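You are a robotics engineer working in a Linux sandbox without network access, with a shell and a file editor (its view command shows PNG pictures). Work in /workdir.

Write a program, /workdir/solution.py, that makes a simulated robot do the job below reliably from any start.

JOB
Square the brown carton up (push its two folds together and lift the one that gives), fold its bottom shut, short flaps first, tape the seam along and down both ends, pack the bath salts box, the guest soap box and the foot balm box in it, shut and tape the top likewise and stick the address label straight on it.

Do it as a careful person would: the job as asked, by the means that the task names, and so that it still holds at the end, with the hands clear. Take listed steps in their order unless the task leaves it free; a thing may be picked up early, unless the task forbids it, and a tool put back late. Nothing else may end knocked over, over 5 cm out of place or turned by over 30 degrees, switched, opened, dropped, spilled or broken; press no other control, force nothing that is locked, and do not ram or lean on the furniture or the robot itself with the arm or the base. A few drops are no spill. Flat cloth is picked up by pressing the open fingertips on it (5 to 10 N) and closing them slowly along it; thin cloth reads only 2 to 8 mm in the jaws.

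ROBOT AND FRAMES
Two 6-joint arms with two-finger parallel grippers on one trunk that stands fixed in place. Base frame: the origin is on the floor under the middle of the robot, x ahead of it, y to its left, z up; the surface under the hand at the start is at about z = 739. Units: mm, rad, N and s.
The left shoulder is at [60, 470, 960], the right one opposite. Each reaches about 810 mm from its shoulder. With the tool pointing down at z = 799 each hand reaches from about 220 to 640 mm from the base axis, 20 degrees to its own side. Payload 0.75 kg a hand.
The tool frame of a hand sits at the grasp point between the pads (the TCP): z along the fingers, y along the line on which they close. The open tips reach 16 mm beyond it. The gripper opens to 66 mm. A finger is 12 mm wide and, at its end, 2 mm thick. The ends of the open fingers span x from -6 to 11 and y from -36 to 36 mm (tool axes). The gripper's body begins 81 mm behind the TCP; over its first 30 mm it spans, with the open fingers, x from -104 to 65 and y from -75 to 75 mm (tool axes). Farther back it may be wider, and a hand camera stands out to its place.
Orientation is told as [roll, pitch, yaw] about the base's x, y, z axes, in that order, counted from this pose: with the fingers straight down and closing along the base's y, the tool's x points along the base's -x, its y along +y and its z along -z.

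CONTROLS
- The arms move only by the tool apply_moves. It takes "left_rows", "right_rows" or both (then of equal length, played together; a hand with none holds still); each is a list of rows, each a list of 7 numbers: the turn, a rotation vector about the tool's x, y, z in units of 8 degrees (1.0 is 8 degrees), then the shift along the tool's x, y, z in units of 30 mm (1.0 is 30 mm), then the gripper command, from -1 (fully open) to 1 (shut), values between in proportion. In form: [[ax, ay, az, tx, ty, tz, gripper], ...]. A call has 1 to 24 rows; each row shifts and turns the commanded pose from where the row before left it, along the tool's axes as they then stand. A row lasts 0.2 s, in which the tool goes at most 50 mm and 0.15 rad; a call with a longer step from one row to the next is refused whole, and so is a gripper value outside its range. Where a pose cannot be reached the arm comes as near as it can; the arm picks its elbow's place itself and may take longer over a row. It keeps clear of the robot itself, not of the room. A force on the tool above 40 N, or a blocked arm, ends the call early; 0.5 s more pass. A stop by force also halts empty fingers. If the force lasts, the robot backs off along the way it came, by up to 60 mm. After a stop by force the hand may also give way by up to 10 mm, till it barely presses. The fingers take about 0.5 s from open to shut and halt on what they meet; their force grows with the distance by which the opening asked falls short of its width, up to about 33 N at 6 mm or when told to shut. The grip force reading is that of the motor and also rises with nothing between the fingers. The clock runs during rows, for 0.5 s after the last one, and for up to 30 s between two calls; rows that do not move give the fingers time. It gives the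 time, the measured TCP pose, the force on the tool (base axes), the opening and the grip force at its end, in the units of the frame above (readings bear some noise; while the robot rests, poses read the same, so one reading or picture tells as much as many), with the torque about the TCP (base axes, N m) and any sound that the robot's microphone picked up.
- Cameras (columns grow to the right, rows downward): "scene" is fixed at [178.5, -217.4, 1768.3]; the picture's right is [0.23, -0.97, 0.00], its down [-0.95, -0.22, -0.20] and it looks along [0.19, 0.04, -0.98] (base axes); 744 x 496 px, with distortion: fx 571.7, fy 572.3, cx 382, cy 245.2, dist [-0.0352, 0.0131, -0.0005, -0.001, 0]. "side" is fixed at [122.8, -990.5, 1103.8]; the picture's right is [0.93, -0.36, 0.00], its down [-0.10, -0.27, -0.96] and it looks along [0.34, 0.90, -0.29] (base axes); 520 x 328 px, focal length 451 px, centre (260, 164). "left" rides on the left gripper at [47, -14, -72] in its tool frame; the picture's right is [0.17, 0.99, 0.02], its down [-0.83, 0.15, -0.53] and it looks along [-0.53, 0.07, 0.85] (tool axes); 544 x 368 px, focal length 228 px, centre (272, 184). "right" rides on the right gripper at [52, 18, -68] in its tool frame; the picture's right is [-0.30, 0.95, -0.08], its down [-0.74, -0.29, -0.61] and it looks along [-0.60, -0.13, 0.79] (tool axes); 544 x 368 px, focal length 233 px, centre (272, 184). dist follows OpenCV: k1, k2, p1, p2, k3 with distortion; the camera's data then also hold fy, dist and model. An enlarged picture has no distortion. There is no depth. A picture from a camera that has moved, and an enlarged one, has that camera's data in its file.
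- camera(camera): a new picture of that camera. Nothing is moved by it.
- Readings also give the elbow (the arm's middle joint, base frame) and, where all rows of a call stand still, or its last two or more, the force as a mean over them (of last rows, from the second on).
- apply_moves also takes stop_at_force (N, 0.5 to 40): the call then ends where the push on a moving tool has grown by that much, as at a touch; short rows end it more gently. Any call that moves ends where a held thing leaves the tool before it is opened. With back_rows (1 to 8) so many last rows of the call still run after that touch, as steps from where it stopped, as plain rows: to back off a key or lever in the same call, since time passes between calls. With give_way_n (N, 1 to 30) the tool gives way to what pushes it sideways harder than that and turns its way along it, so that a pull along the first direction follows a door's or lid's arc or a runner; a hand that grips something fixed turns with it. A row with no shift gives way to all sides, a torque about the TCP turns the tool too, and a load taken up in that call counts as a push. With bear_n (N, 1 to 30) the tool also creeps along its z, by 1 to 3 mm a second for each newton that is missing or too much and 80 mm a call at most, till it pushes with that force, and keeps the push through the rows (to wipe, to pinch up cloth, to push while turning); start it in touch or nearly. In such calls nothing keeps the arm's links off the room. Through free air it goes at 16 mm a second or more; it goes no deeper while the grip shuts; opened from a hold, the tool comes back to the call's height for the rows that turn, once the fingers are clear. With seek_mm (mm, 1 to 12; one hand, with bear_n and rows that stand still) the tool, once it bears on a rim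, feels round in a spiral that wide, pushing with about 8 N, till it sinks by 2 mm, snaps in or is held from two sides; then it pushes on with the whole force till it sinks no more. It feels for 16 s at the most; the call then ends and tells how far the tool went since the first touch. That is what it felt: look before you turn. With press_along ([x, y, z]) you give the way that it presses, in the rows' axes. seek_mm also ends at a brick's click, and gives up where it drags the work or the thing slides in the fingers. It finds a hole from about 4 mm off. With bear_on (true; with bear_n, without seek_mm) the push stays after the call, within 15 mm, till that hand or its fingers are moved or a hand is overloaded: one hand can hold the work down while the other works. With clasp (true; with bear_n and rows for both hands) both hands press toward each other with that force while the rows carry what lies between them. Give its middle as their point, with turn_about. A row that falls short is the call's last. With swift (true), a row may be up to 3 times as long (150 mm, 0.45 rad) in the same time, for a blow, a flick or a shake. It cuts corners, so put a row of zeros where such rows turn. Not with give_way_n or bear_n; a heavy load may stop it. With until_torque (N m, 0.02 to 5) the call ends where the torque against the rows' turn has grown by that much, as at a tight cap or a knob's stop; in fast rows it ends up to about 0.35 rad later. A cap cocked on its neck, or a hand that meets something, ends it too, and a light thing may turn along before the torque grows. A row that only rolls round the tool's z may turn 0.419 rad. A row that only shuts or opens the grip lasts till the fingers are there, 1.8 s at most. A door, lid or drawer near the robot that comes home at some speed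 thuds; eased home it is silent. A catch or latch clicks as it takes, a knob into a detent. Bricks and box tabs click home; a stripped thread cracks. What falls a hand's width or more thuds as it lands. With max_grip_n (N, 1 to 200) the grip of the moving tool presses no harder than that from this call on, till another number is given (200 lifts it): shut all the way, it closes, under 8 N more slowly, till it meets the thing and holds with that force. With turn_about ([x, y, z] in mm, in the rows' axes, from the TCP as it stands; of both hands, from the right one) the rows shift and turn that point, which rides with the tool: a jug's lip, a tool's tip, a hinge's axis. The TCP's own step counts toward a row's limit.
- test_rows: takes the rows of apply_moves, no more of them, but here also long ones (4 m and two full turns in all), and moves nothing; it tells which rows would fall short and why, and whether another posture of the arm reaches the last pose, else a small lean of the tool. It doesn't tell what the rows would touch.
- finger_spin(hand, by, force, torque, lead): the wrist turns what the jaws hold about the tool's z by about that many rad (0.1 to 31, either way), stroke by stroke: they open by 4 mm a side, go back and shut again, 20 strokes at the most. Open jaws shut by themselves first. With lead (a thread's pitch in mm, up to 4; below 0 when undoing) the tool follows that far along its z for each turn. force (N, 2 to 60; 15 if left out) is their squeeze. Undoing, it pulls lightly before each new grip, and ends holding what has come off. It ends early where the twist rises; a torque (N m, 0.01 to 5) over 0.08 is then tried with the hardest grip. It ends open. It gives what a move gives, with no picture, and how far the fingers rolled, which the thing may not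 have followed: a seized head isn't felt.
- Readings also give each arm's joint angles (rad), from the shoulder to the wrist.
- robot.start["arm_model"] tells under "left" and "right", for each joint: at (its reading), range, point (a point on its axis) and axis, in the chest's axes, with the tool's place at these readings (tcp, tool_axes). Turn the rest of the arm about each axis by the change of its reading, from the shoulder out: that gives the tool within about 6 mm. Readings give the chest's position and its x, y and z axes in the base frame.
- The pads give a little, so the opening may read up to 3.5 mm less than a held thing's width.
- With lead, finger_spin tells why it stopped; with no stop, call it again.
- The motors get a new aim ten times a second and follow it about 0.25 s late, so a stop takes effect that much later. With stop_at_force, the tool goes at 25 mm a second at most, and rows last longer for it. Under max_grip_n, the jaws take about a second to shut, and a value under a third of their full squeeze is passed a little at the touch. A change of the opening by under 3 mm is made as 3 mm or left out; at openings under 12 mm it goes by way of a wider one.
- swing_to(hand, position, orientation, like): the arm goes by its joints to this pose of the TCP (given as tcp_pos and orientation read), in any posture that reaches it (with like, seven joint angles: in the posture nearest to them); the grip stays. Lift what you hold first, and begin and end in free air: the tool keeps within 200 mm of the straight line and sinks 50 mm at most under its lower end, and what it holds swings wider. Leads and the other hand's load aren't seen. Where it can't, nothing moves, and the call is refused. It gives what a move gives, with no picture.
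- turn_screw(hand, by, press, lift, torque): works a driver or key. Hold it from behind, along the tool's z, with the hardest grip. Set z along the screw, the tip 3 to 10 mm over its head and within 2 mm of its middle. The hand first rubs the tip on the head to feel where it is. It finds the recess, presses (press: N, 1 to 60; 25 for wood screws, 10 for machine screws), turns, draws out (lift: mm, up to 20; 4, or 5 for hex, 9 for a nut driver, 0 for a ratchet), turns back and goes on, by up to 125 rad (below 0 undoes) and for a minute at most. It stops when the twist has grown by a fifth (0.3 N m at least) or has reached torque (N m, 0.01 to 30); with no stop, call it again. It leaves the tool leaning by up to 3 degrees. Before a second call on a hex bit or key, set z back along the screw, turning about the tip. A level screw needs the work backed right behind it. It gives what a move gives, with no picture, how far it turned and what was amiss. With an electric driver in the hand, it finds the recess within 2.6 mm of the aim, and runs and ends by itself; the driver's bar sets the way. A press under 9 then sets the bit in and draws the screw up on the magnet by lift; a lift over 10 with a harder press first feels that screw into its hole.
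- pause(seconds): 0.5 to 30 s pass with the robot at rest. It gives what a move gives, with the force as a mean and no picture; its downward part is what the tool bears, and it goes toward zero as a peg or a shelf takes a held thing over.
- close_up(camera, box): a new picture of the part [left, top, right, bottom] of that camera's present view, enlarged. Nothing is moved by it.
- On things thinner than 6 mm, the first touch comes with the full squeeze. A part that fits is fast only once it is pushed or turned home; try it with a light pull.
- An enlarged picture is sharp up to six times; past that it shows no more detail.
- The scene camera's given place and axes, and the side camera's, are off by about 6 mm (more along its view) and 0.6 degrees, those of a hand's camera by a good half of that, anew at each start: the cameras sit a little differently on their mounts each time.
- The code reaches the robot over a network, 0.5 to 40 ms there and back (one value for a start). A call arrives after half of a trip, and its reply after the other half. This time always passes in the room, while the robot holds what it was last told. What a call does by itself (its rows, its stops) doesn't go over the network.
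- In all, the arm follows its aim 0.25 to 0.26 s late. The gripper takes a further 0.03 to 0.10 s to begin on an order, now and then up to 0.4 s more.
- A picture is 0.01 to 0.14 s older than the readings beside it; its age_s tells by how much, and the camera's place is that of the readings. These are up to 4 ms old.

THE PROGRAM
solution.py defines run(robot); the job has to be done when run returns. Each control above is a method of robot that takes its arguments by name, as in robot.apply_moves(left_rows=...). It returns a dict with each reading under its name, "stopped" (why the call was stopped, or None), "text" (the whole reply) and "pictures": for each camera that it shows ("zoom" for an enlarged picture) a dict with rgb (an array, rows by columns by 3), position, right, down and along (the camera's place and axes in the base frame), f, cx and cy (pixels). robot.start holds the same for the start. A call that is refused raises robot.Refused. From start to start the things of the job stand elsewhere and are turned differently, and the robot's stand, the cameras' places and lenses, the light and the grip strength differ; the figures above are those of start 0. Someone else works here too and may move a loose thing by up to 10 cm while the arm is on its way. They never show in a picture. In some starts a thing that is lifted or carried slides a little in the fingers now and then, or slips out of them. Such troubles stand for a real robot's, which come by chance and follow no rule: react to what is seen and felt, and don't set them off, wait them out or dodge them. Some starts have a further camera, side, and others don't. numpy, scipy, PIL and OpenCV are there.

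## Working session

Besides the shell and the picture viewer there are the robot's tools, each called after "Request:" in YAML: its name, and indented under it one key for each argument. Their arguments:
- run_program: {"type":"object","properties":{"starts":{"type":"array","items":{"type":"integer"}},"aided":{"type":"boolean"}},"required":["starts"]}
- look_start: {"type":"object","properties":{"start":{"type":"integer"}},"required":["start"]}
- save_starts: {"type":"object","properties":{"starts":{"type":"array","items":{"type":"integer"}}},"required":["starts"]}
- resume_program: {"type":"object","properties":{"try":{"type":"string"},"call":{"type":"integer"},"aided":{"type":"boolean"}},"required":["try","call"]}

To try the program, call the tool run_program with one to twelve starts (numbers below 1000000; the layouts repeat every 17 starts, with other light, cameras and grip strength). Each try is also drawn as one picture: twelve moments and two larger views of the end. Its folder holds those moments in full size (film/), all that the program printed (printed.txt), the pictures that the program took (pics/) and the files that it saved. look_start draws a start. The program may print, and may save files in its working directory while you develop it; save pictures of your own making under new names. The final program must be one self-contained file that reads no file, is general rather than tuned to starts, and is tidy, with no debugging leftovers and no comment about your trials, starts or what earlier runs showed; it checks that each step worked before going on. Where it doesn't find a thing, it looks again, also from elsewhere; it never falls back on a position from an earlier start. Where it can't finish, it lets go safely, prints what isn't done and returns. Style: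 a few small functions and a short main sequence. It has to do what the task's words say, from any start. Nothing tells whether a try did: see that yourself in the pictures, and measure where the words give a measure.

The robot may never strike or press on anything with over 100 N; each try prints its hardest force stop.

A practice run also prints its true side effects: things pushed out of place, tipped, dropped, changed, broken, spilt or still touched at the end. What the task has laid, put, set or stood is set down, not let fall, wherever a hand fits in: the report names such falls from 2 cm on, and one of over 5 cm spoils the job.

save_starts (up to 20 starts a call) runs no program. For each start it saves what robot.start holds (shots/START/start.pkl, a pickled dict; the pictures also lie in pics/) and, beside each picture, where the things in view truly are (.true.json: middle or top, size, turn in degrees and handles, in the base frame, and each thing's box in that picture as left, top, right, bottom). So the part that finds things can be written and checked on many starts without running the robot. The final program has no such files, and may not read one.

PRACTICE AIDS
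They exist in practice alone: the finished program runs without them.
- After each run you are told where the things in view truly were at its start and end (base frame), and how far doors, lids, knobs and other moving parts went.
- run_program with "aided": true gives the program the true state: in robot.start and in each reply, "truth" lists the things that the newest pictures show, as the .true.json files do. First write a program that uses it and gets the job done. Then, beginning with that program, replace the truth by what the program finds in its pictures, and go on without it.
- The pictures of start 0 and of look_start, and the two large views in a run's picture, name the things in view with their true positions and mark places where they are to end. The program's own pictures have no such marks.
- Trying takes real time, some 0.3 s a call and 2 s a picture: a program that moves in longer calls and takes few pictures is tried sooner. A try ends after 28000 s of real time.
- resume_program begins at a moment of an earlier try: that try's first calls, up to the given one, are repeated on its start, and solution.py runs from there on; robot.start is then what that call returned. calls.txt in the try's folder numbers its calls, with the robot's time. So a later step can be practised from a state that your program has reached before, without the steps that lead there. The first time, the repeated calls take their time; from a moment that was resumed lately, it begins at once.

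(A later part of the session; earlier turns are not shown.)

```bash
cd /workdir && cat src/g_square.py
```

```text
# ---------------------------------------------------------------- squaring the carton up

GYRATION = 150


def flat_block(frame, rim=0):
    return block(*frame, [-110 - rim, -127 - rim, 0], [260 + rim, 127 + rim, 14])


def flat_frame(cell, flat):
    return np.array([*flat[:2], cell.table]), about_z(flat[2])


def pin_pose(frame, axes, inward=0, height=0):
    """Left fingertips on the strip by which the lower near flap sticks out from under the upper one."""
    return tips_at(frame[0] + frame[1] @ [-32, inward - 125, height], frame[1] @ axes)


def pin_axes(cell, frame):
    """The room that the left hand has for that at best, and how it then leans."""
    def room(axes):
        pose = pin_pose(frame, axes)
        return min(gap(hand_blocks("left", pose, 0), TRUNK) - 12, *cell.margins("left", [pose], cell.obstacles(*BOXES), 0))

    leans = (turn(X, a) @ turn(Y, -b) @ DOWN for a, b in ((28, 30), (28, 18), (28, 38), (38, 24)))
    return max(((room(axes), axes) for axes in leans), key=lambda r: r[0])


def fold_pose(frame, angle, out=0):
    """The right hand's lower finger under the fold that gives, as it rises on its arc."""
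    dx, dz = (np.interp(angle, [0, 15, 56], v) for v in ([-14, -14, -8], [1.5, -10, -8]))
    place = np.array([LONG / 2 + WIDE * cos(angle) + dx + out, -15, WIDE * sin(angle) + dz]) + about_y(35) @ [-33, 0, 0]
    return tips_at(frame[0] + frame[1] @ place, frame[1] @ leaning(-X, 35, 90))


def squaring_room(cell, flat):
    """The room that it takes to slide the carton to a place and to open it there."""
    frame = flat_frame(cell, flat)
    return ([flat_block(flat_frame(cell, f), 8) for f in np.linspace(cell.flat, flat, 5)] + lying(*flat[:2], cell.table, flat[2], 50).blocks()
            + hand_blocks("left", pin_pose(frame, pin_axes(cell, frame)[1])) + hand_blocks("right", fold_pose(frame, 0, 28)))


def squaring_margins(cell, flat):
    """The room that both hands have at the flat carton."""
    frame, fixed = flat_frame(cell, flat), cell.obstacles("gun", *BOXES)
    yield cell.on_table(frame[0] + frame[1] @ [-25, -125, 0]) + 5
    yield gap([flat_block(frame)], fixed) + 8
    hook = hook_pose(lying(*flat[:2], cell.table, flat[2], 20), 90, 60)
    yield min(gap(hand_blocks("right", hook), fixed) - 12, 3 * (bearing(outward("right", hook[0])) - flat[2] - 107))
    yield pin_axes(cell, frame)[0] - 4
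    yield from cell.margins("right", [fold_pose(frame, 0, 28), fold_pose(frame, 50)], fixed)


def squaring_spot(cell):
    """The nearest place where both hands can get at the flat carton."""
    def margins(flat):
        yield from squaring_margins(cell, flat)
        yield gap([flat_block(flat_frame(cell, f)) for f in np.linspace(cell.flat, flat, 7)[1:]], cell.obstacles("gun", *BOXES)) + 12

    spots = sorted(map(np.array, itertools.product(range(390, 511, 10), range(-290, -40, 10), range(-130, -54, 5))),
                   key=lambda f: norm((f - cell.flat) * [1, 1, 4]))
    return best(spots, margins, 14, "open the carton")


def see_lying(cell, angles, flat):
    """Find the carton again as it lies on its front wall, opened by about one of some angles."""
    view = cell.eyes.around(lying(*flat[:2], cell.table, flat[2], 45).middle, 290)
    mask = view.mask(BROWN)
    x, seen = max((fit(lambda x: [(view, view.pose, lying(*x[:2], cell.table, *x[2:]).blocks(), mask)],
                       [*flat, angle], [30, 30, 8, 20 if angle > 2 else 0.1], (30, 12, 5)) for angle in angles),
                  key=lambda result: result[1][0])
    if seen[0] < 0.5:
        return None
    cell.flat, cell.carton = x[:3], lying(*x[:2], cell.table, *x[2:])
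    return cell.carton


def shove(cell, goal):
    """Push the flat carton at that place of its rim from which it gets nearest to a goal."""
    (origin, R), (target, T), options = flat_frame(cell, cell.flat), flat_frame(cell, goal), []
    wanted = R.T @ (target + 75 * T[:, 0] - origin) - 75 * X + GYRATION * np.radians(goal[2] - cell.flat[2]) * Z
    for inward, depth, width in (Y, 127, 185), (-Y, 127, 185), (X, 185, 127), (-X, 185, 127):
        for offset in np.linspace(-1, 1, 7) * (width - 30):
            motion = inward + offset / GYRATION * Z
            travel = min(wanted @ motion, 80)
            point = origin + R @ (75 * X - (depth + 7) * inward + offset * np.cross(inward, Z) + 10 * X * abs(inward[1]) + 4 * Z)
            options += [(wanted @ unit(motion), 66 * (offset == 0), [
                eased("right", tips_at(point + R @ inward * d + h * Z, leaning(R @ inward, tilt, roll)))
                for d, h in ((-12, 40), (-12, 0), (travel, 0), (travel - 12, 0), (travel - 12, 50))]) for tilt in (0, -24) for roll in (0, 180)]
    options.sort(key=lambda option: -option[0])

    def margins(option):
        yield from cell.margins("right", option[2], cell.obstacles("trunk"), option[1])
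        yield gap(hand_blocks("right", option[2][1], option[1]), TRUNK) - 16

    _, width, path = best((o for o in options if o[0] > 1), margins, 6, "slide the flat carton")
    cell.reach(right=path, right_width=width, height=900)
    cell.arrive(right=path[1])
    cell.move(right=[cell.leading("right", pose) for pose in path[2:]], speed=60)
    arm, push = tips_of(path[1]) - origin - 75 * R[:, 0], tips_of(path[3]) - tips_of(path[1])
    swivel = np.cross(arm, push)[2] / (GYRATION ** 2 + np.cross(arm, unit(push))[2] ** 2)
    middle = origin + 75 * R[:, 0] + push - swivel * np.cross(arm, unit(push))[2] * unit(push)
    yaw = cell.flat[2] + np.degrees(swivel)
    cell.say("shove", R.T @ arm, R.T @ push)  # DEV
    return np.r_[(middle - 75 * heading(yaw))[:2], yaw]


def slide_flat(cell):
    """Make room, and slide the flat carton to where it can be opened."""
    for _ in range(12):
        ready = min(squaring_margins(cell, cell.flat)) > 4
        goal = cell.flat if ready else squaring_spot(cell)
        needed = squaring_room(cell, goal) + working_room(cell.workplace)
        clear_boxes(cell, needed)
        clear_gun(cell, needed)
        if ready:
            return
        expected = shove(cell, goal)
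        if see_lying(cell, [2], expected) is None:
            cell.flat = cell.seek("flat carton", lambda v: find_flat(v, cell.table), flat_frame(cell, goal)[0], 380)
        cell.angles("shoved", goal, expected, cell.flat)  # DEV
    raise Failed("the flat carton would not slide")


def lies_still(cell):
    before = cell.flat
    return see_lying(cell, [2], before) is not None and norm(cell.flat - before) < 18


def pin_ledge(cell, axes):
    """Feel the upper flap's height, run the fingertips against its edge and press on the strip of the lower flap before it."""
    def press():
        cell.bear("left", 8)
        cell.say("probe", 10 * frame[1].T @ (cell.tips("left") - frame[0]), cell.flat)  # DEV
        return cell.tips("left")[2] - cell.table

    frame = flat_frame(cell, cell.flat)
    cell.arrive([pin_pose(frame, axes, 12, height) for height in (35, 15)], rest=1)
    top = press()
    for inward, depth in (6, 3.8), (9, 4.8), (13, 3):
        cell.bear("left", 0)
        cell.arrive([pin_pose(frame, axes, *step) for step in ((2, top + 14), (-8, top + 14), (-8, top - depth))], speed=60, within=0.7)
        cell.track([pin_pose(frame, axes, step, top - depth) for step in (-2, inward)], speed=25)
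        cell.say("probe at", 10 * frame[1].T @ (cell.tips("left") - frame[0]))  # DEV
        if 4 < top - press() < 7.3:
            cell.bear("left", 16)
            return True
    return False


def slip_under(cell, frame):
    """Feel for the table with the right hand's lower fingertip, and slide it under the fold just clear of the table."""
    begin = fold_pose(frame, 0, 28)
    cell.arrive(right=shifted(begin, 8 * Z), within=1)
    for _ in range(14):
        cell.shift(right=-1.2 * Z)
        if cell.now["right_force"][2] > 10:
            break
    floor = lead = (cell.pose("right")[0] - begin[0])[2]
    for out in 28, 22, 16, 10, 5, 0:
        for _ in range(4):
            cell.move(right=shifted(fold_pose(frame, 0, out), (lead + 1.8) * Z), speed=40)
            miss = floor + 1.8 - (cell.pose("right")[0] - begin[0])[2]
            cell.say("under", out, 10 * floor, 10 * miss, 10 * (lead - floor), frame[1].T @ cell.now["right_force"])  # DEV
            if abs(miss) < 0.8 or out < 12:
                break
            lead += 0.8 * miss


def raise_fold(cell, frame):
    """Push the right fold toward the left one and up, as long as the left fingertips hold. Gives the angle that it is let down to."""
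    pinned = cell.tips("left")[2]
    slip_under(cell, frame)
    cell.trace = lambda i: (10 * frame[1].T @ (cell.tips("left") - frame[0]), 10 * frame[1].T @ (cell.tips("right") - frame[0]) + 330 * about_y(35) @ X)  # DEV
    if not cell.move(right=[fold_pose(frame, a) for a in (7, 18)], speed=60) or abs(cell.tips("left")[2] - pinned) > 1.7:
        return 7
    cell.move(right=[fold_pose(frame, a) for a in (30, 45, 56)], speed=60, rest=30)
    cell.angles("held", 10 * frame[1].T @ (cell.tips("left") - frame[0]))  # DEV
    cell.move(right=[fold_pose(frame, a) for a in (45, 30)], speed=50)
    return 22 if abs(cell.tips("left")[2] - pinned) < 1.7 else 7


def lift_fold(cell):
    """Open the flat carton far enough for the fingers to get in."""
    for _ in range(8):
        slide_flat(cell)
        frame = flat_frame(cell, cell.flat)
        begin, axes = fold_pose(frame, 0, 28), pin_axes(cell, frame)[1]
        cell.reach([pin_pose(frame, axes, 15, 50), pin_pose(frame, axes)], [shifted(begin, 70 * Z), begin, fold_pose(frame, 55)],
                   height=950, left_width=0, right_width=66)
        if lies_still(cell) and pin_ledge(cell, axes) and lies_still(cell):
            frame = flat_frame(cell, cell.flat)
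            angle = raise_fold(cell, frame)
            cell.move(right=[fold_pose(frame, angle, out) for out in (0, 30)], speed=50)
            cell.move(right=shifted(fold_pose(frame, angle, 44), 70 * Z), speed=80)
        cell.bear("left", 0)
        cell.move([pin_pose(frame, axes, *step) for step in ((-8, 12), (-14, 70))], speed=80)
        cell.park()
        if see_lying(cell, [2, 15, 30], cell.flat) is None:
            cell.flat = cell.seek("flat carton", lambda v: find_flat(v, cell.table), frame[0], 380)
        elif cell.carton.corner > 12:
            return
    raise Failed("the carton would not open")


def hook_pose(tube, roll, out=0):
    """Open fingers that slope down over and under the upper near flap of the lying tube."""
    edge = tube.at(WIDE / 2 * cos(tube.corner) - 25, WIDE / 2 * sin(tube.corner), HALF_HEIGHT[0] + FLAP)
    R = leaning(-tube.axes[:, 2], 45)
    depth = min(60, (WIDE * sin(tube.corner) - 14) / cos(45))
    return tips_at(edge + R @ [-27, 0, depth - out], R @ turn(Z, roll))


def stand_up(cell, goal):
    """Take the tube by its upper near flap and bring it into a pose."""
    tube = cell.carton
    far_edge, tipping = tube.at(0, -WIDE / 2 * sin(tube.corner), -HALF_HEIGHT[0] - FLAP), turn(tube.axes[:, 0], -45)
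    edge = tube.at(WIDE / 2 * cos(tube.corner) - 25, WIDE / 2 * sin(tube.corner) + CARD / 2, HALF_HEIGHT[0] + FLAP)
    raised = carried(tube, (far_edge, np.eye(3)), (far_edge, tipping))

    def path(roll, back, lift):
        hook = hook_pose(tube, roll)
        pinch = far_edge + tipping @ (edge - far_edge) + hook[1][:, 2] * (hook[1][:, 2] @ (hook[0] - edge)), hook[1]
        steps = [(t, [-back * (1 - t * t), 0, lift - 90 * t]) for t in np.linspace(0, 1, 5)] + [(1, 0)]
        return [hook_pose(tube, roll, 60), hook, pinch] + [carried(pinch, raised, shifted(between(raised, goal, t), by)) for t, by in steps]

    def margins(way):
        yield from cell.margins("right", way[3:], cell.obstacles())
        yield 4 * best_posture("right", way)[1]
        for pose in way[3:-1]:
            yield gap(Carton(*carried(raised, way[2], pose), tube.corner).blocks(), cell.obstacles("trunk")) / 2

    way = best(itertools.starmap(path, itertools.product((90, -90), (20, 50), (140, 120))), margins, 18, "stand the carton up")
    cell.say("stand", np.array(list(margins(way))).round())  # DEV
    cell.reach(right=[shifted(way[0], 80 * Z + 20 * X)] + way, right_width=66)
    cell.arrive(right=way[0])
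    cell.move(right=cell.leading("right", way[1]), speed=80)
    cell.angles("hooked"); cell.show("right")  # DEV
    cell.arrive(right=way[2], speed=80)
    cell.jaws(right=0)
    cell.angles("pinched", cell.width("right"))  # DEV
    if not cell.holds("right"):
        raise Mishap("the fingers missed the flap")
    cell.arrive(right=way[3:], speed=120, within=3)
    cell.carton = goal


def push_square(cell):
    """Push the left fold on toward the right one, past square so that it stays square."""
    tube = cell.carton
    hinge = tube.at(WIDE / 2 * cos(tube.corner) - LONG / 2, WIDE / 2 * sin(tube.corner), 28)

    def push(angle, out=CARD):
        return tips_at(hinge + about_z(tube.yaw + angle) @ [-112, out, 0],
                       leaning(heading(tube.yaw + np.interp(angle, [20, 66, 160], [-10, 5, 30])), 80))

    path = [push(0, 10)] + [push(a) for a in np.linspace(tube.corner, 156, 9)]
    cell.say(best_posture("left", path))  # DEV
    cell.reach([shifted(path[0], -70 * heading(tube.yaw - 10))] + path, left_width=0)
    cell.move(path, speed=90, rest=30)
    cell.angles("over"); cell.show()  # DEV
    cell.move([push(a) for a in (140, 120, 100, 80)] + [push(80, 60)], speed=70)


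def set_down(cell):
    """Stand the squared tube, which hangs by its back flap, at the workplace."""
    goal, (p, R) = cell.workplace, cell.pose("right")
    axes = about_z(goal.yaw + 180 * (R[:, 1] @ goal.axes[:, 1] < 0)) @ DOWN
    pose = goal.at(-25, (WIDE + CARD) / 2, p[2] - cell.carton.middle[2]), axes
    cell.arrive(right=shifted(pose, 25 * Z), within=4, speed=100)
    cell.move(right=cell.leading("right", shifted(pose, 2 * Z)), speed=50)
    cell.angles("down"); cell.show("right")  # DEV
    cell.jaws(right=66)
    cell.move(right=eased("right", shifted(pose, 70 * Z)))
    cell.carton = goal


@persistent
def square_up(cell):
    cell.workplace = find_workplace(cell, upright=False)
    lift_fold(cell)
    cell.angles("lifted", cell.flat, cell.carton.corner)  # DEV
    corner = cell.carton.corner
    back = np.array([445, -150, cell.table + 222])
    stand_up(cell, Carton(back - WIDE / 2 * heading(corner - 70), about_z(-70), corner))
    cell.angles("hanging")  # DEV
    push_square(cell)
    cell.park("left")
    set_down(cell)
```

```bash
cd /workdir && cat src/h_flaps.py src/j_flip.py; cat dry.py
```

```text
# ---------------------------------------------------------------- folding the flaps

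FRONT, RIGHT, BACK, LEFT = range(4)


def standing(cell, x, y, yaw, corner=90, flaps=(0,) * 8):
    """The carton on its open lower flaps or, once these are shut, on its bottom."""
    height = HALF_HEIGHT[0] + (CARD / 2 if flaps[4] else FLAP)
    return Carton(np.array([x, y, cell.table + height]), about_z(yaw), corner, tuple(flaps))


def hinge(carton, side):
    """The frame of an upper flap's hinge: x along it, y inward, z up."""
    middle, R, half = carton.blocks()[3 * side]
    return middle + half[2] * R[:, 2], R


def flap_angle(view, carton, side, expected):
    """The angle at which a flap's free edge shows; the expected one where it doesn't."""
    (origin, R), angles = hinge(carton, side), np.arange(-10, 101)
    edge = origin + np.arange(-60, 61, 2)[:, None] * R[:, 0] + FLAP * (sin(angles)[:, None] * R[:, 1] + cos(angles)[:, None] * Z)[:, None]
    before, on, beyond = (sample(view.rgb, view.pixels(edge + inward * R[:, 1])) for inward in (-3, 0, 3))
    step, flutes = np.linalg.norm(before - beyond, axis=2)[:, 2:], np.linalg.norm(on[:, 2:] - on[:, :-2], axis=2)
    clearness = np.percentile(step + 2 * flutes, 40, axis=1) / (1 + ((angles - expected) / 25) ** 2)
    return angles[clearness.argmax()] if clearness.max() > 0.08 else expected


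def find_standing(cell, view, old):
    """The standing carton with the angles of its upper flaps: about as it was, or where the picture is brown."""
    mask, shut = view.mask(BROWN), old.flaps[FRONT] == old.flaps[BACK] == 90
    bent = [angle != 0 and not shut for angle in old.flaps[:4]]

    def model(x):
        return standing(cell, *x[:4], (*x[4:], *old.flaps[4:]))

    guesses = [(*old.middle[:2], old.yaw, old.corner)]
    for middle, _, _, yaw, _ in patches(view, flat_mask(view), old.middle[2] + 20, 5)[:2]:
        guesses += [(*middle[:2], old.yaw + wrap(yaw - old.yaw, 180) * k, corner) for k in (0, 1) for corner in (90, 60)]
    rated = [(0.45, None)]
    for guess in guesses:
        x = np.array([*guess, *old.flaps[:4]])
        for reaches in (30, 12), (20, 8), (8, 4):
            x, seen = fit(lambda x: [(view, view.pose, model(x).blocks(), mask)], x, [30, 30, 10, 6, *np.where(bent, 3, 0.01 if shut else 1)], reaches, inner=True)
            x[4:] = [flap_angle(view, model(x), side, old.flaps[side]) if bent[side] else 90 * shut for side in range(4)]
        rated.append((seen[0], model(x)))
        if seen[0] > 0.55:
            break
    cell.angles("seen", len(rated) - 1, x, seen * 100, tcarton(cell)[0] if cell.truth else "")  # DEV
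    return max(rated, key=lambda r: r[0])[1]


def see_standing(cell, *expected):
    """Find the standing carton again; the angles of some flaps may be expected anew, as (side, angle)."""
    old = cell.carton._replace(flaps=tuple(dict(expected).get(*flap) for flap in enumerate(cell.carton.flaps)))
    cell.carton = cell.seek("carton", lambda view: find_standing(cell, view, old), old.middle, 260)
    return cell.carton


def pinch_pose(frame, axes, angle, radius=44):
    R = turn(frame[1][:, 0], -angle)
    return eased("right", tips_at(frame[0] + radius * R @ Z, R @ axes))


def on_flap(frame, angle, off=0):
    """The point on a flap's outer face at which a finger pushes it."""
    radius = np.interp(angle, [20, 90, 120], [58, 44, 36])
    return frame[0] + frame[1] @ turn(X, -angle) @ [0, -CARD / 2 - off, radius]


def astride(frame, axes, point, width=66):
    """The upright hand astride a hinge, with the tip of its outer finger on a point."""
    return eased("right", tips_at(point + width / 2 * frame[1][:, 1], axes))


def across(carton, side):
    """The upright right hand with its jaws across a flap."""
    return about_z(carton.yaw + carton.corner * (side % 2)) @ DOWN


def bend_flap(cell, side, angle):
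    """Turn a flap in a pinch; it springs back about half way."""
    frame, axes, begin = hinge(cell.carton, side), across(cell.carton, side), cell.carton.flaps[side]
    arc = [pinch_pose(frame, axes, a) for a in np.linspace(begin, angle, 5)]
    cell.reach(right=[pinch_pose(frame, axes, begin, 100)] + arc, right_width=50, height=1020)
    cell.arrive(right=arc[0])
    cell.jaws(right=0)
    arc = [shifted(pose, -6 * Z) for pose in arc]
    cell.move(right=arc, speed=100, rest=25)
    cell.move(right=arc[3:1:-1], speed=100)
    cell.jaws(right=66)
    cell.move(right=pinch_pose(frame, axes, 0, 110))
    keep_in_place(cell, (side, (begin + angle) / 2))


def push_short_flaps(cell):
    """Push the short flaps down in turn, while the other hand keeps the light carton from sliding."""
    near, far, axes = hinge(cell.carton, LEFT), hinge(cell.carton, RIGHT), across(cell.carton, RIGHT)
    steps = {side: [(begin, 12)] + [(a, 0) for a in (*np.linspace(begin, 96, 6), 112)]
             for side, begin in enumerate(cell.carton.flaps)}
    left = [eased("left", tips_at(on_flap(near, *step), leaning(near[1][:, 1], 40))) for step in steps[LEFT]]
    right = [astride(far, axes, on_flap(far, *step), 50) for step in steps[RIGHT]]
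    cell.reach([eased("left", shifted(left[0], 45 * Z))] + left, [shifted(right[0], 45 * Z)] + right, height=1020, left_width=0, right_width=50)
    cell.move(left[:2], right[:2], speed=80)
    cell.move(right=right[2:-1], speed=60)
    cell.move(left[2:-1], speed=60)
    cell.move(shifted(left[-1], -15 * Z), right[-1], speed=60, rest=25)
    cell.angles(near[1].T @ (cell.tips("left") - near[0]), far[1].T @ (cell.tips("right") - far[0]) - 25 * Y)  # DEV
    cell.move(left[-2:2:-1] + [eased("left", shifted(left[3], 50 * Z))], right[-2:2:-1] + [shifted(right[3], 50 * Z)], speed=100)
    keep_in_place(cell, (LEFT, 66), (RIGHT, 62))


def crease(cell, side):
    """Squeeze a short flap toward its wall, so far that it stays level afterwards."""
    frame, axes = hinge(cell.carton, side), across(cell.carton, side)

    def pose(inward, height, width=66):
        return astride(frame, axes, frame[0] + frame[1] @ [0, inward, height], width)

    cell.reach(right=pose(-16, 100), right_width=66, height=1000)
    cell.arrive(right=pose(-16, 40))
    for step in (-15, 15, 66), (-13, -8, 66), (-6, -28, 66), (-2, -28, 44), (-2, -28, 20):
        cell.grip["right"] = 1 - step[2] / 33
        cell.track(right=pose(*step))
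    cell.angles(cell.width("right"), frame[1].T @ (cell.tips("right") - frame[0]))  # DEV
    cell.call("pause", seconds=6)
    cell.grip["right"] = -1
    cell.move(right=[cell.leading("right", pose(-10, h)) for h in (-20, 110)], speed=60)
    keep_in_place(cell, (side, 92))


def hold_pose(carton, along=-80):
    """The open left hand on both long flaps."""
    return eased("left", tips_at(carton.at(along, 0, HALF_HEIGHT[0] + CARD), leaning(heading(carton.yaw - 32), 48)))


def at_far_side(carton, lean, *places):
    """Poses of the left hand with its tips at places (inward, up) from the far hinge."""
    origin, R = hinge(carton, BACK)
    return [eased("left", tips_at(origin + R @ [25, *place], leaning(heading(carton.yaw + lean[0]), lean[1]))) for place in places]


def at_near_side(carton, *places):
    """Poses of the right hand with its tips at places (inward, up) from the near hinge."""
    origin, R = hinge(carton, FRONT)
    return [tips_at(origin + R @ [-20, *place], leaning(R[:, 1], np.interp(origin[2] + place[1], [820, 920], [20, 36]))) for place in places]


def fold_near_flap(cell):
    """Fold it with the right hand while the left one backs the light carton; that arm gives sideways like a spring."""
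    carton, angles = cell.carton, np.array([1, 10, 20, 30, 40, 52, 65, 78])
    arc = at_near_side(carton, *((56 * sin(a) - 8 * cos(a), 64 * cos(a)) for a in angles), (54, -2))
    backing = [24, 32, 38, 40, 38, 30, 16, 0] * np.clip((angles + 10 - 1.3 * carton.flaps[FRONT]) / 15, 0, 1) - 6
    height = 30 if carton.flaps[BACK] < 20 else -6

    def margins(path):
        yield gap(hand_blocks("left", path[2], 0)[6:], carton.blocks()) - 6
        yield 2 * best_posture("left", path)[1]

    left = best((at_far_side(carton, lean, (-40, 70), *((inward, height) for inward in (-24, -9, *backing, -16)))
                 for lean in itertools.product((-48, -55, -41), (74, 66, 80))), margins, 10, "back the carton")
    cell.reach(left, at_near_side(carton, (-24, 105)) + arc, height=1020, left_width=0, right_width=66)
    cell.arrive(left[1:3], at_near_side(carton, (-22, 64), (-13, 64)), speed=90)
    cell.trace = lambda i: [R.T @ (cell.tips(h) - o) for h, (o, R) in zip(HANDS, (hinge(carton, BACK), hinge(carton, FRONT)))]  # DEV
    cell.move(left[3:], arc, speed=50, rest=30)
    cell.angles("near", cell.now["right_force"])  # DEV
    cell.move(right=at_near_side(carton, (54, 20), (36, 45), (-24, 45)), speed=70)


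def fold_far_flap(cell):
    """Fold it with the left hand while the right one backs the carton; how far the soft arm lags tells how far ahead to aim."""
    carton, (origin, R) = cell.carton, hinge(cell.carton, BACK)
    outline = (-40, 70), (-18, 58), (80, 50), (60, -10)
    lean = best(itertools.product((-42, -50, -35), (60, 54, 46)),
                lambda lean: [best_posture("left", at_far_side(carton, lean, *outline))[1]], 6, "fold the far flap")
    right = at_near_side(carton, (-30, 60), (-22, -8), (-11, -8))
    cell.reach(at_far_side(carton, lean, *outline), right, height=980, left_width=0, right_width=66)
    cell.arrive(at_far_side(carton, lean, outline[1]), right, speed=90)
    cell.move(at_far_side(carton, lean, (-2, 58), (40, 54)), speed=60, rest=1)
    cell.settle(at_far_side(carton, lean, (26, 53)), within=4, rest=1)
    lag = R[:, 1] @ (cell.aim["left"][0] - cell.pose("left")[0])
    cell.angles("bent", lag, R.T @ (cell.tips("left") - origin))  # DEV
    cell.trace = lambda i: [R.T @ (cell.tips("left") - origin)]  # DEV
    cell.move(at_far_side(carton, lean, (37 + 1.1 * lag, 34), (44 + 0.7 * lag, 16), (48 + 0.3 * lag, -4), (50, -20)), speed=70, rest=30)
    cell.angles("far", R.T @ (cell.tips("left") - origin))  # DEV
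    cell.move(at_far_side(carton, lean, (48, 20), (30, 55), (0, 90)), right[::-1], speed=70)


def fold_long_flaps(cell):
    """Fold the long flaps, which spring back to form a roof, and hold that down with the open left hand."""
    for side, fold in 3 * [(FRONT, fold_near_flap), (BACK, fold_far_flap)]:
        if cell.carton.flaps[side] < 44:
            fold(cell)
            keep_in_place(cell, (side, 53))
    if min(cell.carton.flaps[FRONT], cell.carton.flaps[BACK]) < 44:
        raise Failed("the long flaps would not fold")
    path = [shifted(hold_pose(cell.carton), height * Z) for height in (90, 55, -2)]
    cell.reach(path, left_width=66, height=1020)
    cell.arrive(path[1])
    cell.move(path[2], speed=50)
    cell.bear("left", 14)
    off = see_standing(cell, *((side, 90) for side in range(4))).axes.T @ (cell.tips("left") - tips_of(hold_pose(cell.carton)))
    cell.angles("held", off)  # DEV
    if (np.abs(off) > [20, 15, 7]).any() or not in_place(cell, 1.6):
        raise Mishap("the long flaps would not shut")


@persistent
def fold_short_flaps(cell):
    keep_in_place(cell)
    for _ in range(3):
        for side in LEFT, RIGHT, LEFT, RIGHT:
            if cell.carton.flaps[side] < 12:
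                bend_flap(cell, side, 45)
        if min(cell.carton.flaps[LEFT], cell.carton.flaps[RIGHT]) < 45:
            push_short_flaps(cell)
        for side in LEFT, RIGHT:
            if cell.carton.flaps[side] >= 45:
                crease(cell, side)
        if min(cell.carton.flaps[LEFT], cell.carton.flaps[RIGHT]) > 75:
            return
    raise Failed("the short flaps would not stay down")


# ---------------------------------------------------------------- placing the carton and turning it over

PIVOT, CLASP = -30, 6


def clasp_poses(middle, yaw, angle=0, off=0):
    """Shut fingertips nearly square on both end walls. They roll with the carton, the left ones less, as its weight helps."""
    reach = (LONG / 2 + CARD + 1 + off) * heading(yaw)
    return (tips_at(middle - reach, leaning(heading(yaw - 12), 84, np.interp(angle, [0, 50, 140, 180], [-70, -20, -20, 20]))),
            tips_at(middle + reach, leaning(heading(yaw + 169), 82, 170 - angle)))


def carry(cell, steps):
    """Clasp the carton at the first of some places (middle, yaw, roll), take it through the others and let go."""
    left, right = zip(*(clasp_poses(*step) for step in steps))
    cell.arrive(*clasp_poses(*steps[0], 9))
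    cell.move(left[0], right[0], speed=40)
    cell.push = {"left": CLASP * heading(steps[0][1]), "right": -CLASP * heading(steps[0][1])}
    cell.trace = lambda i: [(np.array(T[1:4]) @ (cell.tips("left") - T[0]), np.array(T[1:4]) @ (cell.tips("right") - T[0]), bearing(T[1]), 57 * T[1][2], "roll", bearing([T[3][2], -T[3] @ heading(steps[0][1] + 90)])) for T in [tcarton(cell)]][0]  # DEV
    cell.move(list(left), list(right), speed=80)
    cell.push = {h: 0 * Z for h in HANDS}
    cell.move(left[-1], right[-1], rest=1)
    cell.move(*clasp_poses(*steps[-1], 9), speed=60)


def clasps(carton):
    """The hands' poses at both ends of a roll."""
    return [pair for angle in (0, 180) for pair in zip(HANDS, clasp_poses(carton.at(0, 0, -PIVOT if carton.flaps[4] else PIVOT), carton.yaw, angle, 9))]


def workplace_margins(cell, carton):
    """The room that both hands have for all that they do at the standing carton."""
    upright, fixed = bool(carton.flaps[4]), cell.obstacles("carton", "gun", *BOXES)
    yield cell.on_table(carton.at(-110, -75, 0)) / 2 + 25 + 15 * upright
    yield cell.on_table(carton.at(110, -75, 0))
    yield gap(carton.blocks(), cell.obstacles("carton", *BOXES) + gun_blocks(cell.gun_home)) - 25
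    yield -138 - carton.middle[1] if upright else 595 - stretch("right", tips_at(carton.at(-25, 77, 110), DOWN))
    for hand, pose in clasps(carton)[:2 + 2 * upright]:
        yield min(gap(hand_blocks(hand, pose, 0), fixed) + 8 - 12 * upright, 3 * best_posture(hand, [pose])[1] + 3)
    for name in STOWAGE if upright else ():
        yield 3 * best_posture("right", stowing_path(carton, name, np.array(BOXES[name][1]) / 2))[1]
    yield 595 - stretch("left", steady_pose(carton))
    for step in (END + 4, 22, -44), UP_AND_OVER[1], OVER[-1], (-END, 0, 58):
        pose = carried(USUAL_HOLD, ORIGIN, gun_at(carton, *step))
        yield 570 - stretch("right", pose)
        yield gap(hand_blocks("right", pose), fixed) - 10


def find_workplace(cell, upright):
    """The carton where it has to stand, bottom up or upright."""
    wanted = (403, -165, -48) if upright else (403, -175, -48)
    places = sorted(itertools.product(range(365, 461, 10), range(-235, -119, 10), range(-62, -41, 2)),
                    key=lambda place: norm(np.subtract(place, wanted) * [1, 1, 4]))
    return best((standing(cell, *place, 90, (0,) * 4 + (90 * upright,) * 4) for place in places),
                lambda carton: workplace_margins(cell, carton), 12, "stand the carton")


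def working_room(carton):
    return [block(*carton[:2], [-240, -105, -130], [170, 105, 130])] + [b for hand, pose in clasps(carton) for b in hand_blocks(hand, pose, 0)]


def shifting_steps(old, new):
    """From above the carton to its upper half, and with it to a new place; an upright one slides."""
    lift = 0 if old.flaps[4] else 15
    return [(old.at(0, 0, 130), old.yaw, 0, 18)] + [(carton.at(0, 0, height), carton.yaw, 0)
                                                    for carton, height in ((old, 25), (old, 25 + lift), (new, 25 + lift), (new, 23))]


def reach_clasp(cell, steps):
    cell.reach(*map(list, zip(*(clasp_poses(*step) for step in steps))), left_width=0, right_width=0)


def in_place(cell, slack=1):
    return norm(cell.carton.middle - cell.workplace.middle) < 22 * slack and abs(cell.carton.yaw - cell.workplace.yaw) < 4.5 * slack


def keep_in_place(cell, *expected):
    """Look at the standing carton with the hands away, and bring it back if it has strayed from the workplace."""
    goal = cell.workplace
    for _ in range(4):
        cell.park()
        carton = see_standing(cell, *expected)
        if in_place(cell):
            return carton
        clear_boxes(cell, working_room(carton))
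        clear_gun(cell, working_room(carton))
        steps = shifting_steps(carton, goal)
        reach_clasp(cell, steps)
        carry(cell, steps[1:])
        cell.move(*clasp_poses(goal.at(0, 0, 130), goal.yaw, 0, 18))
        cell.carton = goal._replace(flaps=carton.flaps)
    raise Failed("the carton would not stay in its place")


def turn_over(cell):
    """Carry the carton to the workplace by its upper half, take it again lower down and roll it over."""
    new = cell.workplace = find_workplace(cell, upright=True)
    clear_boxes(cell, working_room(new))
    clear_gun(cell, working_room(cell.carton) + working_room(new))
    cell.park()
    moved = standing(cell, *new.middle[:2], new.yaw)
    across = shifting_steps(see_standing(cell), moved)
    over = ([(moved.at(0, 0, PIVOT), new.yaw, 0)] + [(moved.at(0, 0, PIVOT + 55), new.yaw, angle) for angle in np.linspace(0, 180, 7)]
            + [(new.at(0, 0, -PIVOT), new.yaw, 180)])
    reach_clasp(cell, across + over)
    carry(cell, across[1:])
    carry(cell, over)
    cell.move(*clasp_poses(new.at(0, 0, 190), new.yaw, 180, 24))
    cell.carton = new
"""dry run of solution.py on an ideal robot with blind (stubbed) vision. usage: dry.py  (resume state)  |  import: mock(cell)"""
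import sys,os,re,pickle,inspect; sys.path.insert(0,'/workdir'); os.makedirs('/workdir/w/dry',exist_ok=True); os.chdir('/workdir/w/dry')
import dev
from dev import *
class FV:
    pose=(np.array([200,-200,1700.]),np.eye(3)); hiding=[]
    def mask(s,c): return 0
dev.fit=lambda sc,guess,*a,**k:(np.array(guess,float),np.ones(4))
_pin,_sl=dev.pin_ledge,dev.see_lying
dev.slip_under=lambda c,f:c.move(right=[fold_pose(f,0,o) for o in (28,0)])
dev.pin_ledge=lambda c,a:c.move([pin_pose(flat_frame(c,c.flat),a,0,h) for h in (45,4)])
dev.see_lying=lambda c,angles,f:_sl(c,[19] if len(angles)>1 else angles,f)
dev.tape_shows=lambda *a:np.ones(3); dev.tape_shows.dbg=np.ones(1)
dev.patches=lambda *a:[]
dev.flap_angle=lambda v,c,s,e:e
dev.Eyes.look=dev.Eyes.around=lambda *a,**k:FV()
class Mock:
    Refused=ValueError
    def __init__(s,c):
        s.c=c; s.now=dict(c.now); s.aim=dict(c.sent); s.q={h:c.joints(h)-c.offsets[h] for h in HANDS}; s.bad={}; s.t=0; s.hold=2.5
        dev.find_box=lambda v,name,floor:(c.solids[name] or [c.carton])[0]; dev.refind_box=lambda v,n,b,f:b; dev.find_gun=lambda v,t:c.gun; dev.refind_gun=lambda v,g:g; dev.refind_gun.dbg=0,0; dev.find_label=lambda v,h:c.label if h<c.table+80 else (np.r_[label_spot(c.carton)[0][:2],h],c.carton.axes)
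    def flag(s,kind,val):
        st=[f'{f.function}:{f.lineno}' for f in inspect.stack(0) if '/src/' in f.filename and 'b_arms' not in f.filename or f.function=='body'][:2]
        k=(kind,'<'.join(st)); s.bad[k]=min(s.bad.get(k,999),val)
    def apply_moves(s,**kw):
        for i in range(max(len(kw.get(h+'_rows',[])) for h in HANDS)):
            s.t+=.2
            for h in HANDS:
                if h+'_rows' not in kw: continue
                p,R=s.aim[h]; r=np.array(kw[h+'_rows'][i]); assert norm(r[:3])*8<=8.6 and norm(r[3:6])*30<=50
                s.aim[h]=p,R=p+R@r[3:6]*30,R@turn(r[:3],8); q=nearest(h,(p,R),s.q[h])
                if q is None: s.flag(h+' far',598-norm(p-200*R[:,2]-SHOULDER[h]))
                else:
                    s.q[h]=q; room=min(*(q-LIMITS[:,0]),*(LIMITS[:,1]-q))
                    if room<0: s.flag(h+' j%d'%(1+np.argmin(np.minimum(q-LIMITS[:,0],LIMITS[:,1]-q))),room)
                if s.c.push[h].any(): p,R=nudged(h,(p,R),s.q[h],-force_lead(h,s.q[h],s.c.push[h])-friction_lead(h,s.q[h],s.c.rising[h],s.c.push[h][2]))
                q=np.radians(s.q[h]*([-1,1,1,-1,1,-1] if h=='left' else 1)); w=33*(1-r[6])
                fs=[f.function for f in inspect.stack(0)] if w<1 else []
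                if w<1: w=50 if 'pick_box' in fs else 21 if 'pick_gun' in fs else s.now[h+'_grip_width'] if s.now[h+'_grip_width'] in(50,21) else 2.5
                s.now.update({h+'_tcp_pos':list(p),h+'_orientation':list(Rotation.from_matrix(R@DOWN).as_euler('xyz')),h+'_grip_width':w,h+'_joint angles':list(np.insert(q,2,0))})
                if i%2==0 and r[:6].any():
                    B=hand_blocks(h,(p,R),w); o=HANDS[h=='left']
                    g=gap(B,hand_blocks(o,s.aim[o],s.now[o+'_grip_width']))
                    if g<int(os.environ.get('AA',4)): s.flag('arm-arm',g)
                    for k,b in [(k,b) for k,b in s.c.solids.items() if b and len(b[0])==3]:
                        g=gap(B[8:] if k in BOXES or k=='gun' else B,b)
                        if g<(16 if k=='trunk' else -21 if k=='carton' and h=='right' and p[1]<-60 else -9 if k=='feeder' and abs(R[2,1])>.7 else 3): s.flag(h+' '+k,g)
        return {**s.now,'t':s.t,'text':'t: heard: rip, snap','stopped':None}
    def pause(s,seconds): s.t+=seconds; return {**s.now,'t':s.t,'text':'t:','stopped':None}
    def swing_to(s,**k): return s.pause(0)
    def report(s): return '; '.join(f'{k[0]} {v:.0f} {k[1]}' for k,v in s.bad.items())
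def go(b):
    n=b.n; b.robot=Mock(b); b.zoom=b.snap=b.save=lambda *a,**k:None; b.truth={}; err=''
    try: solution.body(b)
    except Failed as e:
        tb=e.__traceback__; fs=[]
        while tb: fs.append(tb); tb=tb.tb_next
        err='FAILED '+str(e)+' '+'<'.join(f'{f.tb_frame.f_code.co_name}:{f.tb_lineno}' for f in fs[:-4:-1]); L=fs[-1].tb_frame.f_locals
        if 'goals' in L:
            for h,p in as_paths(L['left'],L['right']).items():
                q=L['goals'][h][0]
                for i,x in enumerate(p):
                    q=None if q is None else nearest(h,x,q)
                    if q is None or leeway(q)<0: err+=f' {h}[{i}] {None if q is None else q.round()} {stretch(h,x):.0f}'; break
    except Exception: err=traceback.format_exc()[-700:]
    if os.environ.get('ALL'): print(open('log.txt').read())
    return 't=%.0f calls=%d '%(b.robot.t,b.n-n)+b.robot.report()+' '+err
def layout(k):
    b=Dev.__new__(Dev); b.__dict__.update(pickle.load(open('/workdir/w/cells.pkl','rb'))[k].__dict__); b.eyes.arms=b; b.gun_home=b.gun
    b.n=1; b.log=open('log.txt','w'); return f'{k}: '+go(b)
if __name__=='__main__':
    import solution, multiprocessing
    m=re.search(r"harness\(body,\('(\w+)',(\d+)\)",open('/workdir/solution.py').read())
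    if m and len(sys.argv)<2: print(go(Dev(None,(m[1],int(m[2])))))
    else:
        for r in multiprocessing.Pool(2).imap(layout,[int(a) for a in sys.argv[1:]] or range(17)): print(r)
```

```bash
cd /workdir && cat src/a2_solids.py && grep -n "BOXES =" -A3 src/c3_find.py && cat sub.py && python3 w/h.py 107_start22 360 368 r 2>&1 | cut -c1-220
```

```text
# ---------------------------------------------------------------- solids, as lists of blocks

def block(origin, R, low, high):
    low, high = np.asarray(low, float), np.asarray(high, float)
    return origin + R @ (low + high) / 2, R, np.abs(high - low) / 2


def finger_blocks(pose, width):
    slices = (4, 16, 8, 5), (-14, 4, 14, 11), (-34, -14, 21, 18), (-75, -34, 29, 22)
    return [block(*pose, [-x, s * width / 2, low], [x, s * (width / 2 + y), high])
            for low, high, x, y in slices for s in (1, -1)]


def body_blocks(hand, pose):
    """The gripper's body with its cameras, the wrist and the forearm."""
    parts = (([-30, -75, -100], [30, 75, -77]), ([-112, -26, -138], [15, 26, -95]),
             ([15, -28, -90], [68, 28, -64]), ([-36, -36, -225], [36, 36, -125]))
    blocks = [block(*pose, *part) for part in parts]
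    for q in postures(hand, pose)[:1]:
        blocks.append(block(pose[0] - 200 * pose[1][:, 2], about_z(q[0]) @ about_y(q[1] + q[2]),
                            [-30, -30, -300], [30, 30, 20]))
    return blocks


def gaps(some, others):
    """How far each block is at least from each of the others; below 0 they overlap."""
    ca, Ra, ha = (np.array(v)[:, None] for v in zip(*some))
    cb, Rb, hb = (np.array(v)[None] for v in zip(*others))
    A, B = np.broadcast_arrays(Ra.swapaxes(-1, -2), Rb.swapaxes(-1, -2))
    across = np.cross(A[:, :, :, None], B[:, :, None]).reshape(*A.shape[:2], 9, 3) + 1e-9
    axes = np.concatenate([A, B, across / np.linalg.norm(across, axis=-1, keepdims=True)], axis=2)
    spans = sum((np.abs(axes @ R) * h[:, :, None]).sum(-1) for R, h in ((Ra, ha), (Rb, hb)))
    return (np.abs((axes * (ca - cb)[:, :, None]).sum(-1)) - spans).max(-1)


def hand_blocks(hand, pose, width=66):
    return finger_blocks(pose, width) + body_blocks(hand, pose)


def gap(some, others):
    return float(gaps(some, others).min()) if some and others else np.inf


def corners(blocks):
    return np.array([c + R @ (h * s) for c, R, h in blocks for s in itertools.product((1, -1), repeat=3)])


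TRUNK = [block(np.zeros(3), np.eye(3), [-200, -600, 600], [175, 600, 830])]
33:BOXES = {"guest soap": ((66, 26, 0.25, 1, 0.25), (80, 52, 30)),
34-         "bath salts": ((268, 35, 0.22, 1, 0.1), (110, 52, 40)),
35-         "foot balm": ((181, 22, 0.32, 1, 0.2), (75, 40, 36))}
36-RED, AMBER, WHITE, GREEN = (0, 17, 0.5, 1, 0.12), (35, 16, 0.6, 1, 0.12), (0, 180, 0, 0.2, 0), (150, 35, 0.09, 0.36, 0.2)
def sub(f,a,b):
    f='/workdir/src/'+f+'.py' if '.' not in f else f
    s=open(f).read(); assert s.count(a)==1,(f,a[:60],s.count(a)); open(f,'w').write(s.replace(a,b))
def fun(f,name,new):
    """replace a top-level function (or method if name starts with spaces)"""
    import re
    f='/workdir/src/'+f+'.py' if '.' not in f else f; s=open(f).read(); ind=name[:len(name)-len(name.lstrip())]
    m=re.search(r'^%sdef %s\(.*?(?=^ {0,%d}\S|\Z)'%(ind,name.strip(),len(ind)),s,re.S|re.M); assert m,name
    m2=re.compile(r'^ {0,%d}\S'%len(ind),re.M).search(s,s.index('\n',m.start())); end=m2.start() if m2 else len(s)
    tail=s[m.start():end]; tail=tail[len(tail.rstrip('\n')):]
    open(f,'w').write(s[:m.start()]+(new.strip('\n')+tail if new else '')+s[end:])
360 r [365 102 747] e [-1  0 -4] 0 F [-6 -8  2] q [ 60  59  54  10  44 -23] w 65.9
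361 r [366 103 750] e [ 0  1 -3] 0 F [ 6 12 -3] q [ 60  59  54  10  43 -23] w 65.9
362 r [366 103 750] e [ 0  0 -4] 0 F [2 5 0] q [ 60  59  55  10  43 -23] w 52.0
363 r [366 101 854] e [  0  -1 -10] 1 F [ 1  1 -6] q [ 59  51  49   9  57 -21] w 52.0
364 r [ 409 -130  951] e [ 0  1 -4] 1 F [-1  1  0] q [43 11 98  2 47  4] w 52.0
365 r [ 409 -131  951] e [ 1  2 -9] 1 F [ 5  5 -4] q [43 11 98  2 47  4] w 52.0
366 r [ 408 -132  954] e [ 0  0 -9] 2 F [ 4  6 -4] q [43 10 98  2 47  4] w 52.0
367 r [ 438 -108  920] e [0 0 0] 0 F [-2 -2  4] q [ 43  15 102   3  28   0] w 52.0
368 r [ 437 -107  920] e [-1  1  0] 0 F [2 1 1] q [ 43  15 102   4  28  -1] w 61.0
```

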